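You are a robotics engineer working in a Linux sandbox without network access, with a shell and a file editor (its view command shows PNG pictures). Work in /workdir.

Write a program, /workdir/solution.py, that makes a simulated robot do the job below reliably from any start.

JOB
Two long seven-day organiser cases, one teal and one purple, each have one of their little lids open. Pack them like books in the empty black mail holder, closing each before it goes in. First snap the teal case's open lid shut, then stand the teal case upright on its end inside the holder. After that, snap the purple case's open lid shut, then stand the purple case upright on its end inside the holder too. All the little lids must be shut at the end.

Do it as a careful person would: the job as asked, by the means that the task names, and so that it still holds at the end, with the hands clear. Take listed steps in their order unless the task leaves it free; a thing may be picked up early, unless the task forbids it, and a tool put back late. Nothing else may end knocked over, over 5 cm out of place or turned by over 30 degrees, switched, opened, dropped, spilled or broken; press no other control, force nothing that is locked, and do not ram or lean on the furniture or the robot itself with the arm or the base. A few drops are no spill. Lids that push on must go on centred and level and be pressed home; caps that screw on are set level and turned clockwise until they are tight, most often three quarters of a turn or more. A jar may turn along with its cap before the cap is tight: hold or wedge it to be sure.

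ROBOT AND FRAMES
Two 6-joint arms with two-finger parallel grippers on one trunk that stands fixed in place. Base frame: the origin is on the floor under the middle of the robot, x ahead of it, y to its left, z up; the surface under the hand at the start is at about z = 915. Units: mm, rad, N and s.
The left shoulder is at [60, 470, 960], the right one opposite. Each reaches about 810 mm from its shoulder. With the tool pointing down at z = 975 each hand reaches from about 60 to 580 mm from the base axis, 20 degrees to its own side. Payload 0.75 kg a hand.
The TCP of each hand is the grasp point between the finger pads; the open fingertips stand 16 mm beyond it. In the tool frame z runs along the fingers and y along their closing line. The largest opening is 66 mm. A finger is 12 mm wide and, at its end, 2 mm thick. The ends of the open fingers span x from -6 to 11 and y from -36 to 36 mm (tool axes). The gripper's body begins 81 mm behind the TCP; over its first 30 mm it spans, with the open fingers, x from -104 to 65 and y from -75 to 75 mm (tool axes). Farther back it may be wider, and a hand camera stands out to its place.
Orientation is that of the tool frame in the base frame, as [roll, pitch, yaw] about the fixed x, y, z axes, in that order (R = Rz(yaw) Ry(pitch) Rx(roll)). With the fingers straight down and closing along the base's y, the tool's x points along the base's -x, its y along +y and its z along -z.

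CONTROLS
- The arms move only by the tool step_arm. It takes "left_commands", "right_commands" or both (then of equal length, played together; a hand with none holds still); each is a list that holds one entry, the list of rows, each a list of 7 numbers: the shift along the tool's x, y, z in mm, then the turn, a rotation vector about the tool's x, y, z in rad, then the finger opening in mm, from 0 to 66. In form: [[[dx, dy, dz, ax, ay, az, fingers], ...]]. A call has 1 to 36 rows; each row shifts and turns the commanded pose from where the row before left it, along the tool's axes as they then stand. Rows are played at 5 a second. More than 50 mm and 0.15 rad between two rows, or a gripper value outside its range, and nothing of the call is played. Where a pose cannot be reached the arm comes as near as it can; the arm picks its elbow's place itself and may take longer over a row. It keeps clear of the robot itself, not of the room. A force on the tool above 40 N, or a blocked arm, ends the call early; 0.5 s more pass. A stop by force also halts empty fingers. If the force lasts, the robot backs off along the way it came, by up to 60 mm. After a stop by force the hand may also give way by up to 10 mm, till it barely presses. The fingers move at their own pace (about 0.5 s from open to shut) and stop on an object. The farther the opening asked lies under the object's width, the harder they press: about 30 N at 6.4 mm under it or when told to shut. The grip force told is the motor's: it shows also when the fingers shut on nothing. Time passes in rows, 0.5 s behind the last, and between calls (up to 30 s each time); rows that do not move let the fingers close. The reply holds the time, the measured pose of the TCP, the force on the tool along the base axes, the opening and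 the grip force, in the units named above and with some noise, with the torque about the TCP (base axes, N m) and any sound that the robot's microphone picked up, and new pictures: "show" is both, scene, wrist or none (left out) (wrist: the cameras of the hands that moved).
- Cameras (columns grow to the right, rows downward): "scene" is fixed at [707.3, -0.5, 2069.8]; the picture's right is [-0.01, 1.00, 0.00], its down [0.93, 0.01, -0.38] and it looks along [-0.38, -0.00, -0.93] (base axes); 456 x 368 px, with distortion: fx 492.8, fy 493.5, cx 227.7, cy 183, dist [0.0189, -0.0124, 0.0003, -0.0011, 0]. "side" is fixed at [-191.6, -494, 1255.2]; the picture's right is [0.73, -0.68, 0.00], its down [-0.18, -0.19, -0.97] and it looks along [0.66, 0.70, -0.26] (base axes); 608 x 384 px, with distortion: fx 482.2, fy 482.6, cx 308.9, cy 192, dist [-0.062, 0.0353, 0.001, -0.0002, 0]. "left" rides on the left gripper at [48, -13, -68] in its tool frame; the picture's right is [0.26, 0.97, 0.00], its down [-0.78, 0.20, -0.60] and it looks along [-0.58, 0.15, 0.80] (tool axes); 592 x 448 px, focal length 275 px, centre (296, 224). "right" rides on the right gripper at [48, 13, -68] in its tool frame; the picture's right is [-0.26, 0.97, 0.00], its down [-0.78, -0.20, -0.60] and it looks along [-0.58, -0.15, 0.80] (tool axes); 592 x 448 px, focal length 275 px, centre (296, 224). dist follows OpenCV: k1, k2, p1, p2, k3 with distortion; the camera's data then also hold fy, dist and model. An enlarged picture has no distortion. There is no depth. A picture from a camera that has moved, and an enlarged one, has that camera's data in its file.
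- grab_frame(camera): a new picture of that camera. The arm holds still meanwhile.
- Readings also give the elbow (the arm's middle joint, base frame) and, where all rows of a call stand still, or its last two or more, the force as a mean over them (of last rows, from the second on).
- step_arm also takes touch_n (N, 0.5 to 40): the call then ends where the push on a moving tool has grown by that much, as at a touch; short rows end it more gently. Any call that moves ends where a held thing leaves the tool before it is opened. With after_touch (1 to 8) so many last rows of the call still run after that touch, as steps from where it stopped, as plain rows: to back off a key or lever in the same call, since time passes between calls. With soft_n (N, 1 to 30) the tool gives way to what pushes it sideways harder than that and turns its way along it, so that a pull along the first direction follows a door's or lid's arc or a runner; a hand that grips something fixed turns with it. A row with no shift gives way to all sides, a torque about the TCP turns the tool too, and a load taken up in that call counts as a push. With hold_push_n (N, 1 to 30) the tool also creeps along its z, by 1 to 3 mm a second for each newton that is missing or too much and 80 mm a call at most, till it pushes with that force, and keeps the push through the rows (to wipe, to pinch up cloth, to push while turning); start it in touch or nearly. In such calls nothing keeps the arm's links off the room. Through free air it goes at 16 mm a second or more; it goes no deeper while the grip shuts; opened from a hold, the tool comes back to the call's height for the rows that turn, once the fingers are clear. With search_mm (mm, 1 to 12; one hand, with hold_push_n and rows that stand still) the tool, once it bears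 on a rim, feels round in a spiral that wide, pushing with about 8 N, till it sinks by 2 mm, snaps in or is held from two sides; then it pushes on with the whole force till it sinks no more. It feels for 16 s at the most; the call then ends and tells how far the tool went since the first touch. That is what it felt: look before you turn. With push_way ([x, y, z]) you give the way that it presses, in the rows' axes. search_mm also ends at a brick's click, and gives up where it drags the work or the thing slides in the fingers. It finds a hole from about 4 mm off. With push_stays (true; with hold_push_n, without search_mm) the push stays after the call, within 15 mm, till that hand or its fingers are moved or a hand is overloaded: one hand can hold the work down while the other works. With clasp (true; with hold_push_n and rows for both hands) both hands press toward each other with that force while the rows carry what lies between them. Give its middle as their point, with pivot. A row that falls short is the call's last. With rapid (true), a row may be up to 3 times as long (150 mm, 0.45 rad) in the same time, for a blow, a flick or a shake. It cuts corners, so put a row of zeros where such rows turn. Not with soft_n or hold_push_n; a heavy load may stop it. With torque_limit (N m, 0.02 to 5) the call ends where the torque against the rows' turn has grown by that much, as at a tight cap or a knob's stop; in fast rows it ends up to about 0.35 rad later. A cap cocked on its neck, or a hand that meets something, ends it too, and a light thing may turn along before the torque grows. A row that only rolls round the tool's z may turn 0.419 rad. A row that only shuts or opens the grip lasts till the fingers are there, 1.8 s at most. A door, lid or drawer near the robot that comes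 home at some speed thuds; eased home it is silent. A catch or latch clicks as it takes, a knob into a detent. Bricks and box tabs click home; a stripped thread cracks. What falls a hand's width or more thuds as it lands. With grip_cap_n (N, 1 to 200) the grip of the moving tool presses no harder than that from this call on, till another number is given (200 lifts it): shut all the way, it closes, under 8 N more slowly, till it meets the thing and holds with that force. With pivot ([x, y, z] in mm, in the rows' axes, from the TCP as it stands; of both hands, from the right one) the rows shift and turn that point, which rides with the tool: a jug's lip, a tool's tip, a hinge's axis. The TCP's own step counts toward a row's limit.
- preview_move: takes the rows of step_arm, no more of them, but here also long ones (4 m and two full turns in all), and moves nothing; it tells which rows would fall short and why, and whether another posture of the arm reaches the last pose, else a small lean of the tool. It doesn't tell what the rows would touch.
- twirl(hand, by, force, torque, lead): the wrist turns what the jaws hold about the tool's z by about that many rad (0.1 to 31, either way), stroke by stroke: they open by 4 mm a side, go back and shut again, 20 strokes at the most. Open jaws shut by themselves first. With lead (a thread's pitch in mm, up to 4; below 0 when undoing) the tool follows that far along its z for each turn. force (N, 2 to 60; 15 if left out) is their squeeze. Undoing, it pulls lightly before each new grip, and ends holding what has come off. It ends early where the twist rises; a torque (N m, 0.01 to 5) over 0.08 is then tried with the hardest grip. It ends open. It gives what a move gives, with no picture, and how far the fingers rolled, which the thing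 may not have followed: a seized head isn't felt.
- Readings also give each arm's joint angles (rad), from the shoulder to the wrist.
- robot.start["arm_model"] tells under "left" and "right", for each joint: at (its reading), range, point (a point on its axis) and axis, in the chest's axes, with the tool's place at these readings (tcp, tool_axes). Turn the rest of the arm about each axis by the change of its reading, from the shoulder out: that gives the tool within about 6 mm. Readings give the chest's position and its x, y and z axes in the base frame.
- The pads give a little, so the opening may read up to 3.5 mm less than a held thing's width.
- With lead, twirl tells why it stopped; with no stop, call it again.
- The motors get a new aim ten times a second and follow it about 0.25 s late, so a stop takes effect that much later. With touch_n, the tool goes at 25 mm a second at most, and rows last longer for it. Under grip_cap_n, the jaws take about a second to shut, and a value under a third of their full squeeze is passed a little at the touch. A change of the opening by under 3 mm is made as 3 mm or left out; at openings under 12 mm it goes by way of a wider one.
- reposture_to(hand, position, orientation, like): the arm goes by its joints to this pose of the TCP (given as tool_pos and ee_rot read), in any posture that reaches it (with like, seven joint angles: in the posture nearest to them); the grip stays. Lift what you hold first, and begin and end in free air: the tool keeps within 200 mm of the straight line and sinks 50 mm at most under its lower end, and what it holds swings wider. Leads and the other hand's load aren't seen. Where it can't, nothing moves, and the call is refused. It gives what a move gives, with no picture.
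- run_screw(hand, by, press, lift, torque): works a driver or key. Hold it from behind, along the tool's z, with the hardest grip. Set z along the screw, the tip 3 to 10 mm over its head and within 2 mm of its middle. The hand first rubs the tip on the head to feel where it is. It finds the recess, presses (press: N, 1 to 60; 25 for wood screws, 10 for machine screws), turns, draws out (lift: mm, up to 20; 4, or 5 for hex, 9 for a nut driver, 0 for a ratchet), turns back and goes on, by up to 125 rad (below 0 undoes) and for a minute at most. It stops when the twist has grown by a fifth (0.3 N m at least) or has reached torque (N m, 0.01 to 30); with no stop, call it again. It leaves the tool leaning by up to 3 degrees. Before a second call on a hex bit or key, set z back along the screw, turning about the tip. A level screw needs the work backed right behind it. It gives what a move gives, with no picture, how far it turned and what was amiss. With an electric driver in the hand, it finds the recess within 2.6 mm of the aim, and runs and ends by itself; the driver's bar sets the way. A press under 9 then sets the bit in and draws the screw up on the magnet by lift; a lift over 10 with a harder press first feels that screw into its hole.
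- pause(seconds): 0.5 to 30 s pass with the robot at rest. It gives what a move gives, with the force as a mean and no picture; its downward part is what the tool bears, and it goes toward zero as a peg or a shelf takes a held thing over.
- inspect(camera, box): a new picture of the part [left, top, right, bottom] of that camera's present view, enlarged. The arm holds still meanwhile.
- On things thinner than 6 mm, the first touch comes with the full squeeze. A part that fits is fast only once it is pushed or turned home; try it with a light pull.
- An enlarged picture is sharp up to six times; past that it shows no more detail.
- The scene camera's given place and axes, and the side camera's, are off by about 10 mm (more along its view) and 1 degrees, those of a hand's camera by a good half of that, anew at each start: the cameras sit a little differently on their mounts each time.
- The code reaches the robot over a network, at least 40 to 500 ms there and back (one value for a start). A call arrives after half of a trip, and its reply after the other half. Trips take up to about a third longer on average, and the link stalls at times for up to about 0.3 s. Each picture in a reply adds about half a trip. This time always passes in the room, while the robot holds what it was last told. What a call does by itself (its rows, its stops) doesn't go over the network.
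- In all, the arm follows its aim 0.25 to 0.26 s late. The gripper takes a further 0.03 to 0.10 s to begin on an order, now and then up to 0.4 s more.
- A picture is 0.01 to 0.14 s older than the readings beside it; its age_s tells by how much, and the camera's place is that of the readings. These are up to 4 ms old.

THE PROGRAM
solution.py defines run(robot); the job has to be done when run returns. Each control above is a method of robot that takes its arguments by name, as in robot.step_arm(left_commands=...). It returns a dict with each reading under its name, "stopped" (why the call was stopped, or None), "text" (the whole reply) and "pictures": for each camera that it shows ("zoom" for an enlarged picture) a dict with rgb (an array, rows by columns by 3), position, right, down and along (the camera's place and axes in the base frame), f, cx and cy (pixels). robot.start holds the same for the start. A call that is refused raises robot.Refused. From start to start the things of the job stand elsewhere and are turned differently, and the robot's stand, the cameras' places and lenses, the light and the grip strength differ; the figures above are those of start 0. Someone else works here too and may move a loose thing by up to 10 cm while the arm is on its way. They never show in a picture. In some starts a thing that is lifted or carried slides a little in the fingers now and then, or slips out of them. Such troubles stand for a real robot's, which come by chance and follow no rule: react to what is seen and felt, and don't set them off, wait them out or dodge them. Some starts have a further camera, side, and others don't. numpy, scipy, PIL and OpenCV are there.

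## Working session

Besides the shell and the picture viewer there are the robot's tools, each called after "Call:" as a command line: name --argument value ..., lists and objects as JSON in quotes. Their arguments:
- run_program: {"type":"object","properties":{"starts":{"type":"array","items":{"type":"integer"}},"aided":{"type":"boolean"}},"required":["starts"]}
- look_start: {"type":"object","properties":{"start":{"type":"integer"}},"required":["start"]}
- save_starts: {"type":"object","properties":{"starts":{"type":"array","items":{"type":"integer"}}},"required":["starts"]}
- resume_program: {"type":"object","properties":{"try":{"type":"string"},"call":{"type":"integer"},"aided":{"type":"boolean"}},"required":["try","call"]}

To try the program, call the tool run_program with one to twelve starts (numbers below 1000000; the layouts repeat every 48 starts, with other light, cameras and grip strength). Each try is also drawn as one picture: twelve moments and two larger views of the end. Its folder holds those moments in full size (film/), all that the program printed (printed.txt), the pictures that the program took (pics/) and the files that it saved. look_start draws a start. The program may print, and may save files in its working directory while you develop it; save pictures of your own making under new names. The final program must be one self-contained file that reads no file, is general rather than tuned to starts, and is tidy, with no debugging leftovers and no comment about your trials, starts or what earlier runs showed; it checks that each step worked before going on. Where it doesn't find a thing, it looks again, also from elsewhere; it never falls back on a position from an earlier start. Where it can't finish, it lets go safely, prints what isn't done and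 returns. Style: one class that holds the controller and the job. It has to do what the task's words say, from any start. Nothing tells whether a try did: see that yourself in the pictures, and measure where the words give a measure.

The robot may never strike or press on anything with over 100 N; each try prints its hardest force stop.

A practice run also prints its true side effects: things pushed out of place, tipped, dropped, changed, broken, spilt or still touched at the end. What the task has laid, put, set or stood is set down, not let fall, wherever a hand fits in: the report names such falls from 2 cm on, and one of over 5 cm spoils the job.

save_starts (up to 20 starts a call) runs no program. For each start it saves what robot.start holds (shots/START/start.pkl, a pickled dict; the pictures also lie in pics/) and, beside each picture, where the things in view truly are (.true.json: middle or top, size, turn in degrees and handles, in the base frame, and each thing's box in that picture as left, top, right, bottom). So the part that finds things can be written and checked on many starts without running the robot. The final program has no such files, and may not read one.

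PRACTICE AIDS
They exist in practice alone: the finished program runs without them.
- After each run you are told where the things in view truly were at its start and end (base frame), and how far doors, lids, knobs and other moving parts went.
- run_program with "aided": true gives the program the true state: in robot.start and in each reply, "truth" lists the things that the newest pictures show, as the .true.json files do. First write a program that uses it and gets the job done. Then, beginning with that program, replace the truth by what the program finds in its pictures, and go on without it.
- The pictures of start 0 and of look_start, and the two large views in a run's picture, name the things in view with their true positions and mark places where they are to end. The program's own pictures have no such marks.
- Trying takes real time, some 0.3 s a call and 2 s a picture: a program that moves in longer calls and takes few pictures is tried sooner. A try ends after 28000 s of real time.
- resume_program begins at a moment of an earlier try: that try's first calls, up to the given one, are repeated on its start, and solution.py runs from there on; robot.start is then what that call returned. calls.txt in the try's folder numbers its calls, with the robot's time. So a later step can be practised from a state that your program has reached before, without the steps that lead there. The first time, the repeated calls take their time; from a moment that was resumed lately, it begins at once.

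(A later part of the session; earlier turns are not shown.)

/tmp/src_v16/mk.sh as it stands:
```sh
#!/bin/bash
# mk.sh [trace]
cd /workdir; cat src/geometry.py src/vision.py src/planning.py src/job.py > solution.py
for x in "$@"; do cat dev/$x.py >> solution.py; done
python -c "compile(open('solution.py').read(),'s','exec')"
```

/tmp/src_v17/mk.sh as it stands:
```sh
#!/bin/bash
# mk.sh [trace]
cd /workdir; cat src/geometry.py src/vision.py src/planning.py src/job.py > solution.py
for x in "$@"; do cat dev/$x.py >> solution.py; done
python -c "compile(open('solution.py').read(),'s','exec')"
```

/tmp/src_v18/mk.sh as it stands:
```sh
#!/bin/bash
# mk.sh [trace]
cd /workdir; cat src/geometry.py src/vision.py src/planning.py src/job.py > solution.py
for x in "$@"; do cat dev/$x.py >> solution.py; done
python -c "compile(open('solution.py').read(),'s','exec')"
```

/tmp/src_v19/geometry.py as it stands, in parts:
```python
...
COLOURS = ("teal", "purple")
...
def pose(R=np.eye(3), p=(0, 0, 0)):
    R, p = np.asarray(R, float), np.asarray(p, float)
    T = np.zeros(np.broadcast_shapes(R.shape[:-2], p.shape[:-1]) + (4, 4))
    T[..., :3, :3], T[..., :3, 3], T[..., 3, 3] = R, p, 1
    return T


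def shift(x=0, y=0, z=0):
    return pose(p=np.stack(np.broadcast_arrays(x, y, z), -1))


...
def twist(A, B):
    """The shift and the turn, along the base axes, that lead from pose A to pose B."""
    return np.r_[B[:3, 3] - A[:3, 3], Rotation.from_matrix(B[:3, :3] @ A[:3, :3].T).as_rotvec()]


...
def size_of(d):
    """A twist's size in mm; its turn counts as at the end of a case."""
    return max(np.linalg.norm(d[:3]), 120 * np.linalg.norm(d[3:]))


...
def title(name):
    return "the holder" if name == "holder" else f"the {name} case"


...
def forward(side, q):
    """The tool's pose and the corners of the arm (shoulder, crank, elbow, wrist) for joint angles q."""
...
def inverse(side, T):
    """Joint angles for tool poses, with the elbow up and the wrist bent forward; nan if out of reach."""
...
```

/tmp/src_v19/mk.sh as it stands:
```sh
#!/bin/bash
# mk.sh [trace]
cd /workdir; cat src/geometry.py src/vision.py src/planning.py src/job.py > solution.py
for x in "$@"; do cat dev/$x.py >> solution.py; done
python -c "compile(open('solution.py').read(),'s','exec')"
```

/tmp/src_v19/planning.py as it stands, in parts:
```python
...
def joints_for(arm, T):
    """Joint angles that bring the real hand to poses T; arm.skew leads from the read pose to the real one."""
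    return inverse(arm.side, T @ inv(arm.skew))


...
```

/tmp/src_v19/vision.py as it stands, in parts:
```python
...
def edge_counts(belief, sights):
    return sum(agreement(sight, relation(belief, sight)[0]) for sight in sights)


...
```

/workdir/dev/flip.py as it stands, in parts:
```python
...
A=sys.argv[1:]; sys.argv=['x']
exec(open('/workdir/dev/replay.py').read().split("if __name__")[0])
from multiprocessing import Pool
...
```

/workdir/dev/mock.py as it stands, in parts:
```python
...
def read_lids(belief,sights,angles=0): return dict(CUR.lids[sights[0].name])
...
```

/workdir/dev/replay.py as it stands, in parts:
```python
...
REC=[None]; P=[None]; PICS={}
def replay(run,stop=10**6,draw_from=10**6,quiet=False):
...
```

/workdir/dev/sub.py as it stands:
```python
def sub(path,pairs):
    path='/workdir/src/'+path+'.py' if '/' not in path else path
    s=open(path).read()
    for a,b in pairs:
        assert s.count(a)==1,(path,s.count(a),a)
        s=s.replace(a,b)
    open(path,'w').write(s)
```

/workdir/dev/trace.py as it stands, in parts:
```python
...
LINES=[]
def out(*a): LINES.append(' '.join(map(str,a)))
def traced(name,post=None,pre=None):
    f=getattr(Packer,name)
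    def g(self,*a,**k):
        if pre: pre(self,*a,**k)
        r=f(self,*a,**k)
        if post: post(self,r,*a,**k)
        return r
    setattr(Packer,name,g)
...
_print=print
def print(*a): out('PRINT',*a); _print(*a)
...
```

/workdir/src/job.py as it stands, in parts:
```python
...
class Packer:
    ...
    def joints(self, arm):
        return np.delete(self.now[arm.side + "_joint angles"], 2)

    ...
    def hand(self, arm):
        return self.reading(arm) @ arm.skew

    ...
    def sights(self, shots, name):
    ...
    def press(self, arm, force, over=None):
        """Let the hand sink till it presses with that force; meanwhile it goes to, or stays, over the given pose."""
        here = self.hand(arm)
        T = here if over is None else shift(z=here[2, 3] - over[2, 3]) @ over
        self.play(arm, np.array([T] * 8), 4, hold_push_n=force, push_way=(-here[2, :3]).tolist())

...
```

```bash
cd /workdir; cat dev/replay.py; cat dev/trace.py; sed -n 52,125p runs/019_start353/trace.txt | cut -c1-250
```

```text
# replay.py RUN [stop_call] [draw_from]: feeds a logged run to the current sources; resyncs on pictures
import sys,os,pickle
os.environ['REPLAY']='1'
exec(''.join(open(f'/workdir/src/{f}.py').read() for f in('geometry','vision','planning','job'))+open('/workdir/dev/trace.py').read())
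sys.path.insert(0,'/workdir/dev'); from mont import mont
class End(BaseException): pass
class Fake:
    class Refused(Exception): pass
    def __init__(s,run,stop):
        s.start,s.log=pickle.load(open(f'/workdir/runs/{run}/log.pkl','rb')); s.i=0; s.stop=min(stop,len(s.log)); s.last=dict(s.start); s.start=s.last; s.idle=0; s.used=set()
    def step_arm(s,**kw):
        while s.i in s.used: s.i+=1
        if s.i>=s.stop: raise End
        key=lambda kw: [(k,v[0][-1][6]) if 'comm' in k else k for k,v in kw.items()]
        j=s.i
        while j<s.stop and s.log[j][0]=='step_arm':
            if key(s.log[j][1])==key(kw): s.last=dict(s.log[j][2]); s.i=j+1; s.idle=0; return s.last
            j+=1
        s.idle+=1
        if s.idle>40: raise End
        return s.last
    def pic(s,name,camera):
        while s.i<s.stop:
            j=s.i
            while j<len(s.log) and s.log[j][0]!='step_arm':
                if j not in s.used and s.log[j][0]==name and s.log[j][1]['camera']==camera: s.used.add(j); REC[0].n=j; return s.log[j][2]
                j+=1
            if j>=s.stop: break
            s.i=j+1; s.last.clear(); s.last.update(s.log[j][2]); P[0].update(s.last)
        raise End
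    def grab_frame(s,camera): return s.pic('grab_frame',camera)
    def inspect(s,camera,box): return s.pic('inspect',camera)
def draw_sights(belief,S):
    ims=[]
    for view in {id(s.view):s.view for s in S}.values():
        im=(255*(np.clip(view.im,0,255)/255)**0.7).astype(np.uint8)[...,::-1].copy()
        for s in S:
            if s.view is not view: continue
            M=relation(belief,s)[0]; f=match(s,M,4)
            if f is None: continue
            for u,r,w in zip(project(view,apply(M,f.P)),misses(view,M,f),f.weight):
                cv2.circle(im,tuple(np.round(u).astype(int).tolist()),1,(0,255,0) if w>0 and abs(r)<1.6 else (0,0,255),-1)
        ims.append(im)
    return ims
Packer.move=lambda s,arm,T,*a,**k: [s.play(arm,T[None],40) for _ in range(2)]
REC=[None]; P=[None]; PICS={}
def replay(run,stop=10**6,draw_from=10**6,quiet=False):
    global DRAW,out
    r=Rec(Fake(run,stop)); REC[0]=r; p=P[0]=Packer(r)
    def d(self,res):
        if r.n>=draw_from: PICS[r.n]=draw_sights(self.belief,[s for S in res.values() for s in S])
    DRAW=d
    if not quiet: out=lambda *a: _print(*a,flush=True)
    try: p.run()
    except (End,RuntimeError): pass
    return p
if __name__=='__main__':
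    a=sys.argv; p=replay(a[1],*map(int,a[2:]))
    if PICS: mont([im for k in PICS for im in PICS[k]][-9:],3,'/tmp/replay.png',0.8)


# ======== dev only: tracing
import pickle,time,functools,traceback,os
np.set_printoptions(suppress=True,linewidth=200,precision=1)
DAYS=['sunday','monday','tuesday','wednesday','thursday','friday','saturday']
def true_case(T,name):
    A,B=[],[]
    for t in T:
        w=t['name'].split()
        if w[-1]=='lid' and w[-2] in DAYS and (w[0]=='spare')==(name=='purple'):
            F=lid_frame(DAYS.index(w[-2]),np.radians(t['now']))
            A+=[F[:3,3],apply(F,(0,-49.3,6.5)),F[:3,3]+(100,0,0)]; p=np.array(t['pivot'])
            B+=[p,t['handles'][0],p-100*np.array(t['axis'])]
    if not A: return None
    A,B=np.array(A),np.array(B,float); R=Rotation.align_vectors(B-B.mean(0),A-A.mean(0))[0].as_matrix()
    return pose(R,B.mean(0)-R@A.mean(0))
def true_pose(T,name):
    if name!='holder': return true_case(T,name)
    for t in T:
        if t['name']=='mail holder': return pose(turn(2,np.radians(t['yaw'])),(*t.get('centre',t.get('top'))[:2],915))
def f6(d): return '('+' '.join(f'{x:.0f}' for x in d[:3])+'|'+' '.join(f'{x:.1f}' for x in np.degrees(d[3:]))+')'
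class Rec:
    def __init__(s,robot): s.r=robot; s.start=robot.start; s.Refused=robot.Refused; s.log=[]; s.truth={}; s.n=0; s.times={}
    def __getattr__(s,name):
        def call(**kw):
            t0=time.time(); r=getattr(s.r,name)(**kw); k=name+':'+kw.get('camera',''); c=s.times.setdefault(k,[0,0]); c[0]+=1; c[1]+=time.time()-t0; s.n+=1; s.log.append((name,kw,r))
            if name=='step_arm': s.truth={}
            for n in('holder',)+COLOURS:
                T=true_pose(r.get('truth') or [],n)
                if T is not None: s.truth[n]=T
            ex=[k for k in r if 'heard' in k or 'reach' in k or 'fell' in k]
            if ex or r.get('stopped'): out('     !',s.n,ex,r.get('stopped'))
            return r
        return call
LINES=[]
def out(*a): LINES.append(' '.join(map(str,a)))
def traced(name,post=None,pre=None):
    f=getattr(Packer,name)
    def g(self,*a,**k):
        if pre: pre(self,*a,**k)
        r=f(self,*a,**k)
        if post: post(self,r,*a,**k)
        return r
    setattr(Packer,name,g)
def errs(self):
    tr=self.robot.truth; txt=''
    for n in self.found:
        if n in tr: txt+=f" e{n[0]}{f6(twist(tr[n],self.where(n)))}"
    return txt
def after_look(self,r,arm=None,wide=True):
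    txt=f"   look #{self.robot.n}"
    for n,S in r.items(): txt+=f" {n[0]}:"+','.join('%d/%d'%tuple(agreement(s,relation(self.belief,s)[0])) for s in S)
    if arm: txt+=' skew'+f6(twist(np.eye(4),arm.skew))
    if self.held: txt+=' slip'+f6(twist(np.eye(4),self.belief.pose[self.held.colour]))+f' w{self.width(arm or self.held.arm)}'
    out(txt+errs(self))
    if DRAW: DRAW(self,r)
DRAW=None
traced('look',after_look)
def _found(s,r,n,sh):
    S=s.sights(sh,n) if sh and r is not False else []
    out(f'  found {n} #{s.robot.n}',r,f6(twist(np.eye(4),s.where(n))),s.lids[n] and {i:round(a/DEG) for i,a in s.lids[n].items()},'PACKED'*(n in s.packed),','.join('%d/%d'%tuple(agreement(x,relation(s.belief,x)[0])) for x in S),errs(s))
traced('find_case',_found); traced('find_holder',lambda s,r,sh: _found(s,r,'holder',sh))
traced('calibrate',lambda s,r,a,x: out(f'   lens #{s.robot.n}',twist(a.lens,s.belief.pose[a.side+' lens'])[:3],[int(100*share_seen(s.belief,[f])) for f in a.fingers]))
traced('realign',lambda s,r,*a: r and out('   REALIGNED #%d'%s.robot.n))
traced('was_mistaken',lambda s,r,S: r and out('   MISTAKEN #%d'%s.robot.n,f6(twist(np.eye(4),s.where(S[0].name))),s.lids[S[0].name]))
traced('has_slid',lambda s,r,*a: r and out('   SLID #%d'%s.robot.n))
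traced('move',lambda s,r,a,T,*x,**k: size_of(twist(s.hand(a),T))>4 and out(f'   move #{s.robot.n} miss',f6(twist(T,s.hand(a)))))
def _pp(s,a,f,o=None): s._z=s.hand(a)
traced('press',lambda s,r,a,f,o=None: out(f'   press {f} #{s.robot.n}',f6(twist(s._z,s.hand(a))),s.now[a.side+'_ft_force']),_pp)
for _n in('survey','seek','drag','shut_lid','take','lay_down','put_back','turn_up','stand','let_go','back_off','park'):
    if hasattr(Packer,_n) and _n!='park': traced(_n,pre=lambda s,*a,_n=_n,**k: out(f"{_n} {a[0] if a and isinstance(a[0],str) else ''} #{s.robot.n} t={s.now['clock']:.0f}"))
def traced_plan(name,show):
    f=globals()[name]
    def g(*a,**k):
        t=time.time(); p=f(*a,**k); out(f'  {name} {time.time()-t:.0f}s',show(p,*a)); return p
    globals()[name]=g
def h3(K,H): K=inv(H)@K; return f"({K[0,3]:.0f},{K[1,3]:.0f},{np.degrees(np.arctan2(K[1,0],K[0,0])):.0f})"
def show_standing(p,arms,face,K,slots,w):
    if not np.isfinite(p.risk): return 'none'
    t=f"{p.arm.side} risk {p.risk:.1f} pick {pick_table(p.arm,K[None],p.grasp[None],w)[0,0]:.1f} face {face} from {h3(K,w.room)} grasp {p.grasp[:3,3]} z{p.grasp[:3,2]} x{p.grasp[:3,0]}"
    if p.goal is not None: return t+' goal '+h3(p.goal,w.room)
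    P=inv(w.H)@p.path; return t+f" slot {P[-1][:2,3]} facing {np.degrees(np.arctan2(-P[-1][1,2],-P[-1][0,2])):.0f} tilt {np.degrees(np.arcsin(P[0][0,0])):.0f}"+'\n      '+breakdown(p.arm,p.grasp,p.path,w)
def breakdown(arm,G,path,w):
    T=path@G; T=np.concatenate([T,T[-1:]@shift(z=-45)]); q=joints_for(arm,T); m=np.minimum(q-JOINT_MIN,JOINT_MAX-q); i,j=np.unravel_index(m.argmin(),m.shape)
    c=forward(arm.side,q)[1]; L,r=link_balls(c); f,p=finger_balls(64),palm_balls(arm.side); F,P=apply(T,f[:,:3]),apply(T,p[:,:3]); t=f"q{j+1}={q[i,j]:.2f}@{i} m{m[i,j]:.2f}"
    for n,g in dict(fH=gaps(F,f[:,3],w.holder),pH=gaps(P,p[:,3],w.holder),lH=gaps(L,r,w.holder),fS=gaps(F,f[:,3],w.standing),pS=gaps(P,p[:,3],w.standing),lS=gaps(L,r,w.standing),own=gaps_to_own_arm(P[:,:-3],p[:-3,3],c),lF=gaps(L,r,w.fixed+[w.counter]+arm.avoid),pF=gaps(P,p[:,3],w.fixed+[w.counter]+arm.avoid),cW=gaps(apply(path,CASE_POINTS),0,holder_walls(w.H,15)),cS=gaps(apply(path,CASE_POINTS),0,w.standing)).items():
        if g.min()<18: t+=f" {n}={g.min():.0f}@{g.argmin()}"
    return t
_ps=plan_standing; traced_plan('plan_standing',show_standing); _sc=slot_costs
def slot_costs(*a):
    global plan_standing
    keep,plan_standing,t=plan_standing,_ps,time.time()
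    try: c=_sc(*a)
    finally: plan_standing=keep
    out(f'  slots {time.time()-t:.0f}s',np.array(list(c.values()))); return c
traced('stroke',pre=lambda s,c,p: out(f"  stroke 0s {p.arm.side} risk {getattr(p,'risk',0):.1f} z{p.path[0][:3,2]} x{p.path[0][:3,0]} at {p.path[-1][:3,3]}",getattr(p,'way','')))
_print=print
def print(*a): out('PRINT',*a); _print(*a)
def run(robot):
    r=Rec(robot); t=time.time(); p=None
    try: p=Packer(r); p.run()
    except Exception: out(traceback.format_exc()[-1500:]); _print(LINES[-1][-100:])
    finally:
        out(f'end #{r.n} real {time.time()-t:.0f}s',{k:(n,round(x/n,1)) for k,(n,x) in r.times.items()})
        if not os.environ.get('REPLAY'):
            open('trace.txt','w').write('\n'.join(LINES)+'\n'); pickle.dump((robot.start,r.log),open('log.pkl','wb'))
      q5=1.95@0 m0.25 fH=10@6 own=5@0 cW=10@5
   look #146 h:220/243,150/257,28/28 t:266/281,35/257,38/48 p:217/239,232/287,45/59 skew(-9 20 9|-6.0 -2.1 -6.7)
   look #148 h:25/25 t:43/53 p:53/66 skew(-9 20 9|-6.2 -2.0 -6.7)
     ! 152 [] stopped in row 7 (left hand): the held thing left the tool; the commanded pose is now the measured one
PRINT setback: the teal case has slipped out of the fingers
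back_off  #152 t=308
survey  #154 t=312
  found teal #165 True (446 425 979|146.5 -93.4 45.1) {}  168/264,6/32 
  found purple #165 True (467 130 915|-0.1 0.2 50.3) {5: 70}  216/239,229/290 
take teal #165 t=332
  plan_standing 2s left risk 3.9 pick 0.1 face 2 from (190,-32,-114) grasp [-99.   0.   1.] z[0. 0. 1.] x[-1. -0.  0.] goal (260,-50,-90)
   look #176 h:202/243,162/257,27/27 t:159/264,4/47,4/204 p:210/239,232/287,127/167 skew(6 -1 2|1.0 4.1 -0.1)
   look #178 h:23/24 t:4/218 p:98/105 skew(4 -2 2|1.2 3.5 0.3)
PRINT setback: the teal case is not seen where it should be
back_off  #178 t=378
survey  #180 t=386
  found teal #189 True (462 412 947|-144.5 86.5 -9.8) {6: 70}  199/257,57/206 
  found purple #189 True (467 130 915|-0.1 0.1 50.3) {5: 70}  253/283,232/291 
take teal #189 t=404
  plan_standing 2s left risk 3.0 pick 0.8 face 2 from (192,-53,-107) grasp [-100.9    0.     8.1] z[ 0.9 -0.  -0.4] x[-0.4 -0.  -0.9] slot [ 54.  -26.5] facing -90 tilt -0
      q5=1.90@0 m0.30 fH=15@6 own=5@0 cW=10@4
   look #201 h:194/243,151/257,52/52 t:198/257,62/207,1/48 p:259/283,232/288,34/51 skew(-7 18 8|-6.3 -0.6 -7.6)
   look #204 h:38/38 t:3/55 p:36/52 skew(-6 19 8|-6.2 -0.5 -7.6)
PRINT setback: the teal case is not seen where it should be
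back_off  #204 t=455
survey  #206 t=462
  found teal #218 True (462 412 947|-144.4 86.5 -9.9) {6: 70}  195/257,57/206 
  found purple #218 True (467 131 915|-0.1 0.1 50.4) {5: 70}  260/283,231/291 
   REALIGNED #218
  found teal #218 True (462 412 947|-144.4 86.5 -9.9) {6: 70}  195/257,56/205 
  found purple #218 True (467 131 915|-0.1 0.1 50.4) {5: 70}  260/283,235/291 
take teal #218 t=486
  plan_standing 3s left risk 3.8 pick 0.1 face 2 from (192,-53,-107) grasp [-104.9    0.     2.1] z[0.3 0.  1. ] x[ 1.  -0.  -0.3] goal (260,-50,-90)
   look #228 h:193/243,170/257,0/0 t:183/245,39/207,42/64 p:256/283,231/286,0/0 skew(-2 0 2|-0.2 -3.5 -1.2)
   look #230 h:0/0 t:46/71 p:0/0 skew(-1 0 2|-0.3 -3.0 -0.9)
   move #234 miss (-1 -0 -5|0.1 1.0 -0.4)
   SLID #237
   look #237 h:207/243,167/257,0/0 t:123/173,49/181,28/59 p:258/283,229/286,0/0 skew(-1 0 3|0.7 -4.0 -1.9) slip(7 2 -5|-4.4 7.0 -0.8) w48.2
lay_down  #237 t=553
   look #242 h:217/243,166/257,0/0 t:148/152,0/169,31/61 p:253/283,231/286,0/0 skew(-0 -3 0|1.6 -3.0 -1.7) slip(5 1 -3|-6.2 4.0 -1.0) w48.0
   SLID #246
   look #246 h:201/243,166/257,0/0 t:148/155,0/168,44/62 p:253/283,231/286,0/0 skew(-0 -3 0|1.7 -3.1 -1.7) slip(4 1 -1|-9.3 3.9 -1.1) w48.0
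   look #251 h:222/243,165/257,0/0 t:139/151,0/169,37/61 p:263/283,231/286,0/0 skew(2 -3 -0|0.5 -2.2 -1.3) slip(4 1 -1|-10.9 5.6 -2.1) w47.5
   look #256 h:225/243,155/257,0/0 t:138/151,0/170,40/61 p:256/283,230/286,0/0 skew(3 -4 -1|0.2 -1.6 -1.5) slip(4 1 -1|-12.9 7.2 -2.7) w47.3
   look #261 h:218/243,155/257,0/0 t:145/158,0/168,40/61 p:259/283,229/286,0/0 skew(4 -4 -3|-0.1 -1.1 -1.4) slip(5 1 -1|-14.6 8.6 -3.0) w47.0
   look #265 h:223/243,150/257,0/0 t:141/156,0/169,43/61 p:258/283,230/286,0/0 skew(5 -5 -4|-0.3 -0.7 -1.3) slip(5 1 -1|-16.0 9.8 -3.1) w47.0
let_go  #265 t=617
   press 2 #266 (-1 -0 -5|-0.2 0.1 0.4) [2.1, -0.4, 8.4]
   press 2 #267 (1 -1 -4|0.1 0.1 -1.2) [3.1, -1.3, 8.8]
   press 2 #268 (1 2 0|0.4 -0.3 0.3) [-0.1, 0.4, 4.6]
   move #270 miss (-3 -0 -4|-0.1 0.8 0.3)
   look #273 h:204/243,157/257,0/0 t:123/182,1/197,43/53 p:257/283,228/286,0/0 skew(3 -7 -2|0.6 -0.4 -1.5)
take teal #273 t=637
  plan_standing 2s left risk 2.3 pick 0.3 face 2 from (257,-49,-90) grasp [-100.9    0.     8.1] z[ 0.9 -0.  -0.4] x[-0.4 -0.  -0.9] slot [ 54.  -26.5] facing -90 tilt -0
      q5=1.92@0 m0.28 fH=15@6 own=8@0 cW=10@4
   look #284 h:206/243,163/257,30/30 t:171/213,1/197,2/50 p:263/283,233/286,123/138 skew(-5 21 8|-6.9 0.3 -7.4)
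   look #287 h:30/30 t:1/54 p:152/167 skew(-5 21 9|-6.8 0.0 -7.1)
PRINT setback: the teal case is not seen where it should be
back_off  #287 t=669
survey  #289 t=674
  found teal #302 False (507 462 947|-154.6 64.8 -6.9) {6: 70}   
  found purple #302 True (467 130 915|-0.1 0.1 50.3) {5: 70}  253/283,234/291 
seek teal #302 t=697
   look #310 h:210/243,148/257,35/38 p:255/283,223/280,312/321 skew(-9 4 12|-1.2 -4.9 -2.8)
  found teal #313 False (507 462 947|-154.6 64.8 -6.9) {6: 70}   
   look #327 h:112/143,115/213,114/137 p:245/283,223/280,0/0 skew(7 -6 -2|4.0 -3.0 -4.5)
  found teal #330 False (507 462 947|-154.6 64.8 -6.9) {6: 70}   
PRINT setback: the teal case is not to be seen
survey  #333 t=787
  found teal #335 False (507 462 947|-154.6 64.8 -6.9) {6: 70}   
  found purple #335 True (467 131 915|-0.1 0.1 50.3) {5: 70}  259/283,235/291 
seek teal #335 t=787
   look #345 h:211/243,151/257,35/38 p:254/283,223/280,308/321 skew(-8 3 12|-1.5 -5.3 -2.9)
  found teal #348 False (507 462 947|-154.6 64.8 -6.9) {6: 70}   
```

```bash
cd /workdir; cp -r src /tmp/src_v19b; python - <<'EOF'
import sys; sys.path.insert(0,'dev')
from sub import sub
sub('vision',[
('''    """The edge points seen in their place, less those that are missing."""
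    seen, sought = edge_counts(belief, sights)
    return 2 * seen - sought
''','''    """The edge points seen in their place, less those that are missing; few of these count, as a view may be barred."""
    return sum(max(edge_counts(belief, [sight]) @ (2, -1), -30) for sight in sights)
'''),
('''        lids = read_lids(fitted, sights, fewest=fewest_lids) if sights[0].name in COLOURS else {}
''','''        may_be_open = sights[0].name in COLOURS and T[2, 2] > -0.5
        lids = read_lids(fitted, sights, fewest=fewest_lids) if may_be_open else {}
'''),
])
sub('planning',[
('''def stopovers(arm, way, rng):''','''def zigzag(arm, poses):
    """Poses that lead through the given ones with shoulder and elbow turning the same way, by turns up and down."""
    q = joints_for(arm, np.array(poses))
    for a, b in zip(q, q[1:]):
        line = np.linspace(a, b, int(abs(b[2] - a[2]) / 0.03) + 2)
        for before, after in zip(line, line[1:]):
            peak = np.r_[after[0], np.minimum(before, after)[1:3] - 0.005, after[3:]]
            T, corners = forward(arm.side, np.array([peak, after]))
            yield shift(*corners[3][0] - corners[3][1]) @ T[1] @ arm.skew
            yield T[1] @ arm.skew


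def stopovers(arm, way, rng):'''),
])
sub('geometry',[
('''WIDE_OPEN = 66.0
''','''STRETCHED = 0.85     # with the elbow bent less, the friction of shoulder and elbow may read as a collision
WIDE_OPEN = 66.0
''')])
sub('job',[
('''    def play(self, arm, poses, step=12, **options):
        """Move the hand through the given poses, at most 'step' mm a row."""
''','''    def send(self, arm, poses, step, **options):
        """Move the hand through the given poses, at most 'step' mm a row; whether no force stopped it."""
'''),
('''        arm.trail.append(self.hand(arm))
        for first in''','''        for first in'''),
('''                raise RuntimeError(f"the {arm.side} arm has met something")
''','''                return False
'''),
('''                raise RuntimeError(f"the {arm.side} arm fell short")
''','''                raise RuntimeError(f"the {arm.side} arm fell short")
        return True

    def play(self, arm, poses, step=12, **options):
        """Like send; a stretched arm that is stopped tries the rest in a way that makes its frictions cancel."""
        arm.trail.append(self.hand(arm))
        done = self.send(arm, poses, step, **options)
        if not (done or options) and self.joints(arm)[2] < STRETCHED:
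            nearest = np.argmin([size_of(twist(self.hand(arm), T)) for T in poses])
            done = self.send(arm, list(zigzag(arm, [self.hand(arm), *poses[nearest:]])), step)
        if not done:
            raise RuntimeError(f"the {arm.side} arm has met something")
'''),
('''        for step in range(4):
            before = self.hand(arm)[2, 3]
            self.press(arm, 2, start)
''','''        for step in range(8):
            before = self.hand(arm)[2, 3]
            self.press(arm, 2, start)
'''),
])
EOF
awk 'length>120' src/*.py; grep -n "def test\|^def\|class " dev/mock.py | head -40
```

```text
6:class Mock:
7:    class Refused(Exception): pass
45:class Oracle(Packer):
63:def read_lids(belief,sights,angles=0): return dict(CUR.lids[sights[0].name])
```

```bash
cd /workdir; python - <<'EOF'
import sys; sys.path.insert(0,'dev')
from sub import sub
sub('job',[
('''    def play(self, arm, poses, step=12, **options):
        """Like send; a stretched arm that is stopped tries the rest in a way that makes its frictions cancel."""
        arm.trail.append(self.hand(arm))
        done = self.send(arm, poses, step, **options)
        if not (done or options) and self.joints(arm)[2] < STRETCHED:
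''','''    def play(self, arm, poses, step=12):
        """Like send, but a stop is a setback; a stretched arm first tries again, so that its frictions cancel."""
        done = self.send(arm, poses, step)
        if not done and self.joints(arm)[2] < STRETCHED:
'''),
('''        for first in range(0, len(rows), 36):''','''        arm.trail.append(self.hand(arm))
        for first in range(0, len(rows), 36):'''),
('''    def press(self, arm, force, over=None):
        """Let the hand sink till it presses with that force; meanwhile it goes to, or stays, over the given pose."""
        here = self.hand(arm)
        T = here if over is None else shift(z=here[2, 3] - over[2, 3]) @ over
        self.play(arm, np.array([T] * 8), 4, hold_push_n=force, push_way=(-here[2, :3]).tolist())
''','''    def press(self, arm, force, over):
        """Let the hand sink, over the given pose, till it presses with that force; whether no force stopped it."""
        here = self.hand(arm)
        T = shift(z=here[2, 3] - over[2, 3]) @ over
        return self.send(arm, np.array([T] * 8), 4, hold_push_n=force, push_way=(-here[2, :3]).tolist())
'''),
('''        self.press(plan.arm, 7, start @ plan.path[-1])
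        for _ in range(2):
            self.press(plan.arm, 7, shift(*plan.way) @ start @ plan.path[-1])
''','''        for share in (0, 1, 1):
            if not self.press(plan.arm, 7, shift(*share * plan.way) @ start @ plan.path[-1]):
                raise RuntimeError(f"{title(colour)} can't be drawn along")
'''),
('''            with suppress(RuntimeError):      # the robot's force limit may end the pressing
                for force in (8, 12, 16, 20, 24, 27, 30):
                    if self.clicks == clicks:
                        self.press(arm, force, spot)
''','''            for force in (8, 12, 16, 20, 24, 27, 30):
                if self.clicks > clicks or not self.press(arm, force, spot):
                    break
'''),
])
sub('geometry',[('from contextlib import suppress\n','')])
EOF
grep -n "suppress\|self.press(\|self.play(" src/job.py; awk 'length>120' src/*.py; cat dev/mock.py | head -70
```

```text
338:                self.play(arm, np.array([shift(-30, 0, 20) @ self.hand(arm)]), 6)
419:            self.play(arm, np.array([T, T]), step)
426:        self.play(arm, np.array([self.hand(arm)] * 2))
445:                self.play(arm, forward(arm.side, part)[0] @ mover.skew, 40)
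471:                self.play(arm, trail, 8)
501:        self.play(arm, self.where(colour) @ plan.path[2:], 5)
521:            if not self.press(plan.arm, 7, shift(*share * plan.way) @ start @ plan.path[-1]):
552:                if self.clicks > clicks or not self.press(arm, force, spot):
619:            self.press(arm, 2, start)
# kinematic mock with oracle vision: mock.py [v] layouts...
import sys,os,pickle,time
os.environ['REPLAY']='1'
exec(''.join(open(f'/workdir/src/{f}.py').read() for f in('geometry','vision','planning','job'))+open('/workdir/dev/trace.py').read())
Ls=pickle.load(open('/workdir/dev/layouts.pkl','rb'))
class Mock:
    class Refused(Exception): pass
    def __init__(s,k):
        s.start=pickle.load(open(next(p for p in (f'/workdir/shots/{k+48*j}/start.pkl' for j in range(99)) if os.path.exists(p)),'rb')); s.O=dict(Ls[k]['O']); s.lids={'teal':{3:70*DEG},'purple':{5:70*DEG},'holder':{}}
        s.now={a:b for a,b in s.start.items() if a!='pictures'}; s.held=None; s.room=s.O['holder']; s.low={}; s.n=0; s.truth={}; s.rows=0
        s.T={a:pose(Rotation.from_euler('xyz',s.now[a+'_ee_rot']).as_matrix(),s.now[a+'_tool_pos']) for a in SHOULDER}
    def note(s,k,g):
        if g<s.low.get(k,(8,))[0]: s.low[k]=(round(float(g)),s.n)
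    def step_arm(s,left_commands=None,right_commands=None,hold_push_n=None,push_way=None):
        a='left' if left_commands else 'right'; rows=np.array((left_commands or right_commands)[0]); text=''; s.n+=1; r=s.now=dict(s.now); r['stopped']=None; r.pop('heard',0); T0=s.T[a]
        assert len(rows)<=36 and np.linalg.norm(rows[:,:3],axis=1).max()<=50 and np.linalg.norm(rows[:,3:6],axis=1).max()<=0.15
        r['clock']+=0.2*len(rows)+0.8
        for row in rows:
            T=s.T[a]@pose(Rotation.from_rotvec(row[3:6]).as_matrix(),row[:3]); q=inverse(a,T)
            if np.isnan(q).any() and s.n<2: continue
            if not leeway(q+(0,0,0.3*(q[2]<1),0,0,0))>-0.1: text='out of reach'; break
            s.T[a]=T; r[a+'_joint angles']=np.insert(q,2,0)
            if row[6]<10 and not s.held:
                was=r[a+'_width']; r[a+'_width']=0
                for c in COLOURS:
                    p=apply(inv(s.O[c]),T[:3,3])
                    if abs(p[0])<119 and abs(p[1])<20 and -8<p[2]<34 and was!=0: s.held=(a,c,inv(T)@s.O[c]); r[a+'_width']=49
            elif row[6]>=10:
                r[a+'_width']=row[6]
                if s.held and s.held[0]==a: s.held=None
            if s.held and s.held[0]==a: s.O[s.held[1]]=T@s.held[2]
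            P,rad=arm_balls(a,q,r[a+'_width'],np.eye(4)); o='left' if a=='right' else 'right'
            for k,b in dict(holder=holder_solid(s.O['holder']),room=moved(s.room,KEEP_OUT)+ROBOT_STAND,arm=arm_solid(o,np.delete(r[o+'_joint angles'],2))).items():
                s.note(k,gaps(P,rad,b))
                if s.held and s.held[0]==a and k=='holder' and len(rows)<6 and np.abs(rows[:,:3]).max()>9: s.note('swing',swing_clearances(T[None],s.held[2],Record(holder=b,standing=[]))[0])
                if s.held and s.held[0]==a: s.note('case-'+k,gaps(apply(s.O[s.held[1]],CASE_POINTS),0,holder_walls(s.O['holder']) if k=='holder' else b))
        if hold_push_n and s.held:
            d=shift(z=915+4*bool(abs(s.O[s.held[1]][2,0])>0.7)-apply(s.O[s.held[1]],CASE_POINTS)[:,2].min()); s.T[a]=d@s.T[a]; s.O[s.held[1]]=d@s.O[s.held[1]]; r[a+'_joint angles']=np.insert(inverse(a,s.T[a]),2,0)
        elif hold_push_n:
            c=min(COLOURS,key=lambda c: gaps(T0[None,:3,3],0,case_solid(s.O[c])))
            if hold_push_n>7: r['heard']='click'; s.lids[c]={}
            else: s.O[c]=shift(*(s.T[a]-T0)[:2,3])@s.O[c]
        r[a+'_tool_pos']=s.T[a][:3,3]; r[a+'_ee_rot']=Rotation.from_matrix(s.T[a][:3,:3]).as_euler('xyz'); r['text']=text
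        return r
class Oracle(Packer):
    def wide_shots(s,*a): return []
    whole_shots=wide_shots
    def find(s,name):
        s.belief.pose[name]=inv(chained(s.belief,s.chain(name)[:-1]))@s.robot.O[name]; s.found=list(dict.fromkeys(s.found+[name])); return True
    def find_holder(s,shots): s.find('holder')
    def find_case(s,c,shots): s.lids[c]=dict(s.robot.lids[c]); return s.find(c)
    def waypoints(s,arm,poses): return poses
    def has_moved(s,*a): return False
    def confirm(s,*a): pass
    def realign(s,*a): return False
    def was_mistaken(s,*a): return False
    def is_seen(s,*a): return True
    def still_holds(s,*a): return True
    def look(s,arm=None,*a,**k):
        if not s.held:
            for n in s.found: s.find(n)
        return {n:[Record(name=n)] for n in s.found}
def read_lids(belief,sights,angles=0): return dict(CUR.lids[sights[0].name])
if __name__=='__main__':
    V='v' in sys.argv; _pt=plan_travel
    def plan_travel(*a):
        t=time.time(); w=_pt(*a); TT.append(time.time()-t)
        if w is None or TT[-1]>1.5: pickle.dump(a,open(f'/tmp/way_{k}_{CUR.n}.pkl','wb'))
        return w
    _print0=_print; _print=lambda *a: None
```

```bash
cd /workdir; export OMP_NUM_THREADS=1 OPENBLAS_NUM_THREADS=1; python - <<'EOF'
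import sys; sys.path.insert(0,'dev')
from sub import sub
sub('job',[
('''            self.press(arm, 2, start)
            if step and before - self.hand(arm)[2, 3] < 1.5:
''','''            if self.press(arm, 2, start) and step and before - self.hand(arm)[2, 3] < 1.5:
''')])
sub('/workdir/dev/trace.py',[("traced('has_slid'","_zz=zigzag\ndef zigzag(arm,poses): out('   ZIGZAG'); return _zz(arm,poses)\ntraced('has_slid'")])
EOF
cat > /tmp/later.py <<'EOF'
# later surveys of a logged run: old support until call N, the new one after
import sys
A=sys.argv[1:]; sys.argv=['x']
exec(open('/workdir/dev/replay.py').read().split("if __name__")[0])
N=int(A[1]); new=support
def support(b,S):
    if REC[0] is not None and REC[0].n>=N: return new(b,S)
    seen,sought=edge_counts(b,S); return 2*seen-sought
p=replay(A[0],int(A[2]),quiet=True)
for l in LINES:
    if 'found' in l or 'survey' in l or 'PRINT' in l: _print(l)
EOF
(timeout 500 python -W ignore /tmp/later.py 019_start353 153 167 > /tmp/l1.txt 2>&1 &  timeout 500 python -W ignore /tmp/later.py 019_start353 288 304 > /tmp/l2.txt 2>&1; wait); tail -n 4 /tmp/l1.txt /tmp/l2.txt
```

```text
==> /tmp/l1.txt <==
PRINT setback: the fingers have not got the teal case as planned
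survey  #156 t=318
  found teal #165 True (469 417 915|0.0 0.3 -61.6) {}  260/282,69/282 
  found purple #165 True (467 129 915|-0.1 0.0 50.3) {5: 70}  236/260,226/291 

==> /tmp/l2.txt <==
survey  #212 t=475
  found teal #218 True (469 418 915|0.0 0.3 -62.0) {}  262/280,90/284 
  found purple #218 True (467 130 915|-0.1 0.0 50.3) {5: 70}  259/283,231/291 
PRINT setback: the teal case doesn't follow the hand
```

```bash
cd /workdir; export OMP_NUM_THREADS=1 OPENBLAS_NUM_THREADS=1; timeout 200 python -W ignore dev/mock.py 24 3 2>&1 | tail -5; timeout 100 python - <<'EOF'
exec(''.join(open(f'/workdir/src/{f}.py').read() for f in('geometry','vision','planning')))
np.set_printoptions(suppress=True,precision=3,linewidth=200)
arm=Record(side='right',skew=np.eye(4))
A=forward('right',np.array([0.899,0.923,0.525,0.272,0.97,-0.456]))[0]; B=shift(z=-30)@A
for T in zigzag(arm,[A,B,B]): print(T[:3,3],inverse('right',T))
EOF
src/mk.sh trace; (timeout 3000 python -W ignore dev/surv.py test 20 21 1.0 > /tmp/surv20.txt 2>&1 &)
```

```text
24 2 t=323 cpu 49 travel 17 0.0lD 2.9l 8.7lM 5.3rM 2.4r 0.1r 1.7r {} 
3 2 t=223 cpu 32 travel 7 0.0rD 0.3r 1.5r 0.1r 0.5r {} 
[462.828 107.848 992.55 ] [ 0.899  0.915  0.52   0.27   0.983 -0.452]
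[464.047 109.381 980.326] [ 0.899  0.92   0.551  0.277  0.948 -0.464]
[463.041 108.194 986.595] [ 0.899  0.911  0.546  0.275  0.961 -0.46 ]
[464.107 109.535 974.346] [ 0.899  0.916  0.578  0.282  0.926 -0.472]
[463.194 108.389 980.611] [ 0.899  0.908  0.573  0.279  0.938 -0.468]
[464.106 109.536 968.343] [ 0.899  0.913  0.604  0.287  0.903 -0.481]
[463.289 108.429 974.6  ] [ 0.899  0.905  0.599  0.284  0.916 -0.476]
[464.047 109.383 962.32 ] [ 0.899  0.91   0.631  0.292  0.881 -0.489]
[463.324 108.316 968.567] [ 0.899  0.901  0.626  0.288  0.894 -0.483]
[463.928 109.076 956.28 ] [ 0.899  0.906  0.657  0.297  0.859 -0.497]
[463.474 108.505 960.644] [ 0.899  0.901  0.652  0.295  0.869 -0.493]
[463.928 109.076 956.28 ] [ 0.899  0.906  0.657  0.297  0.859 -0.497]
```

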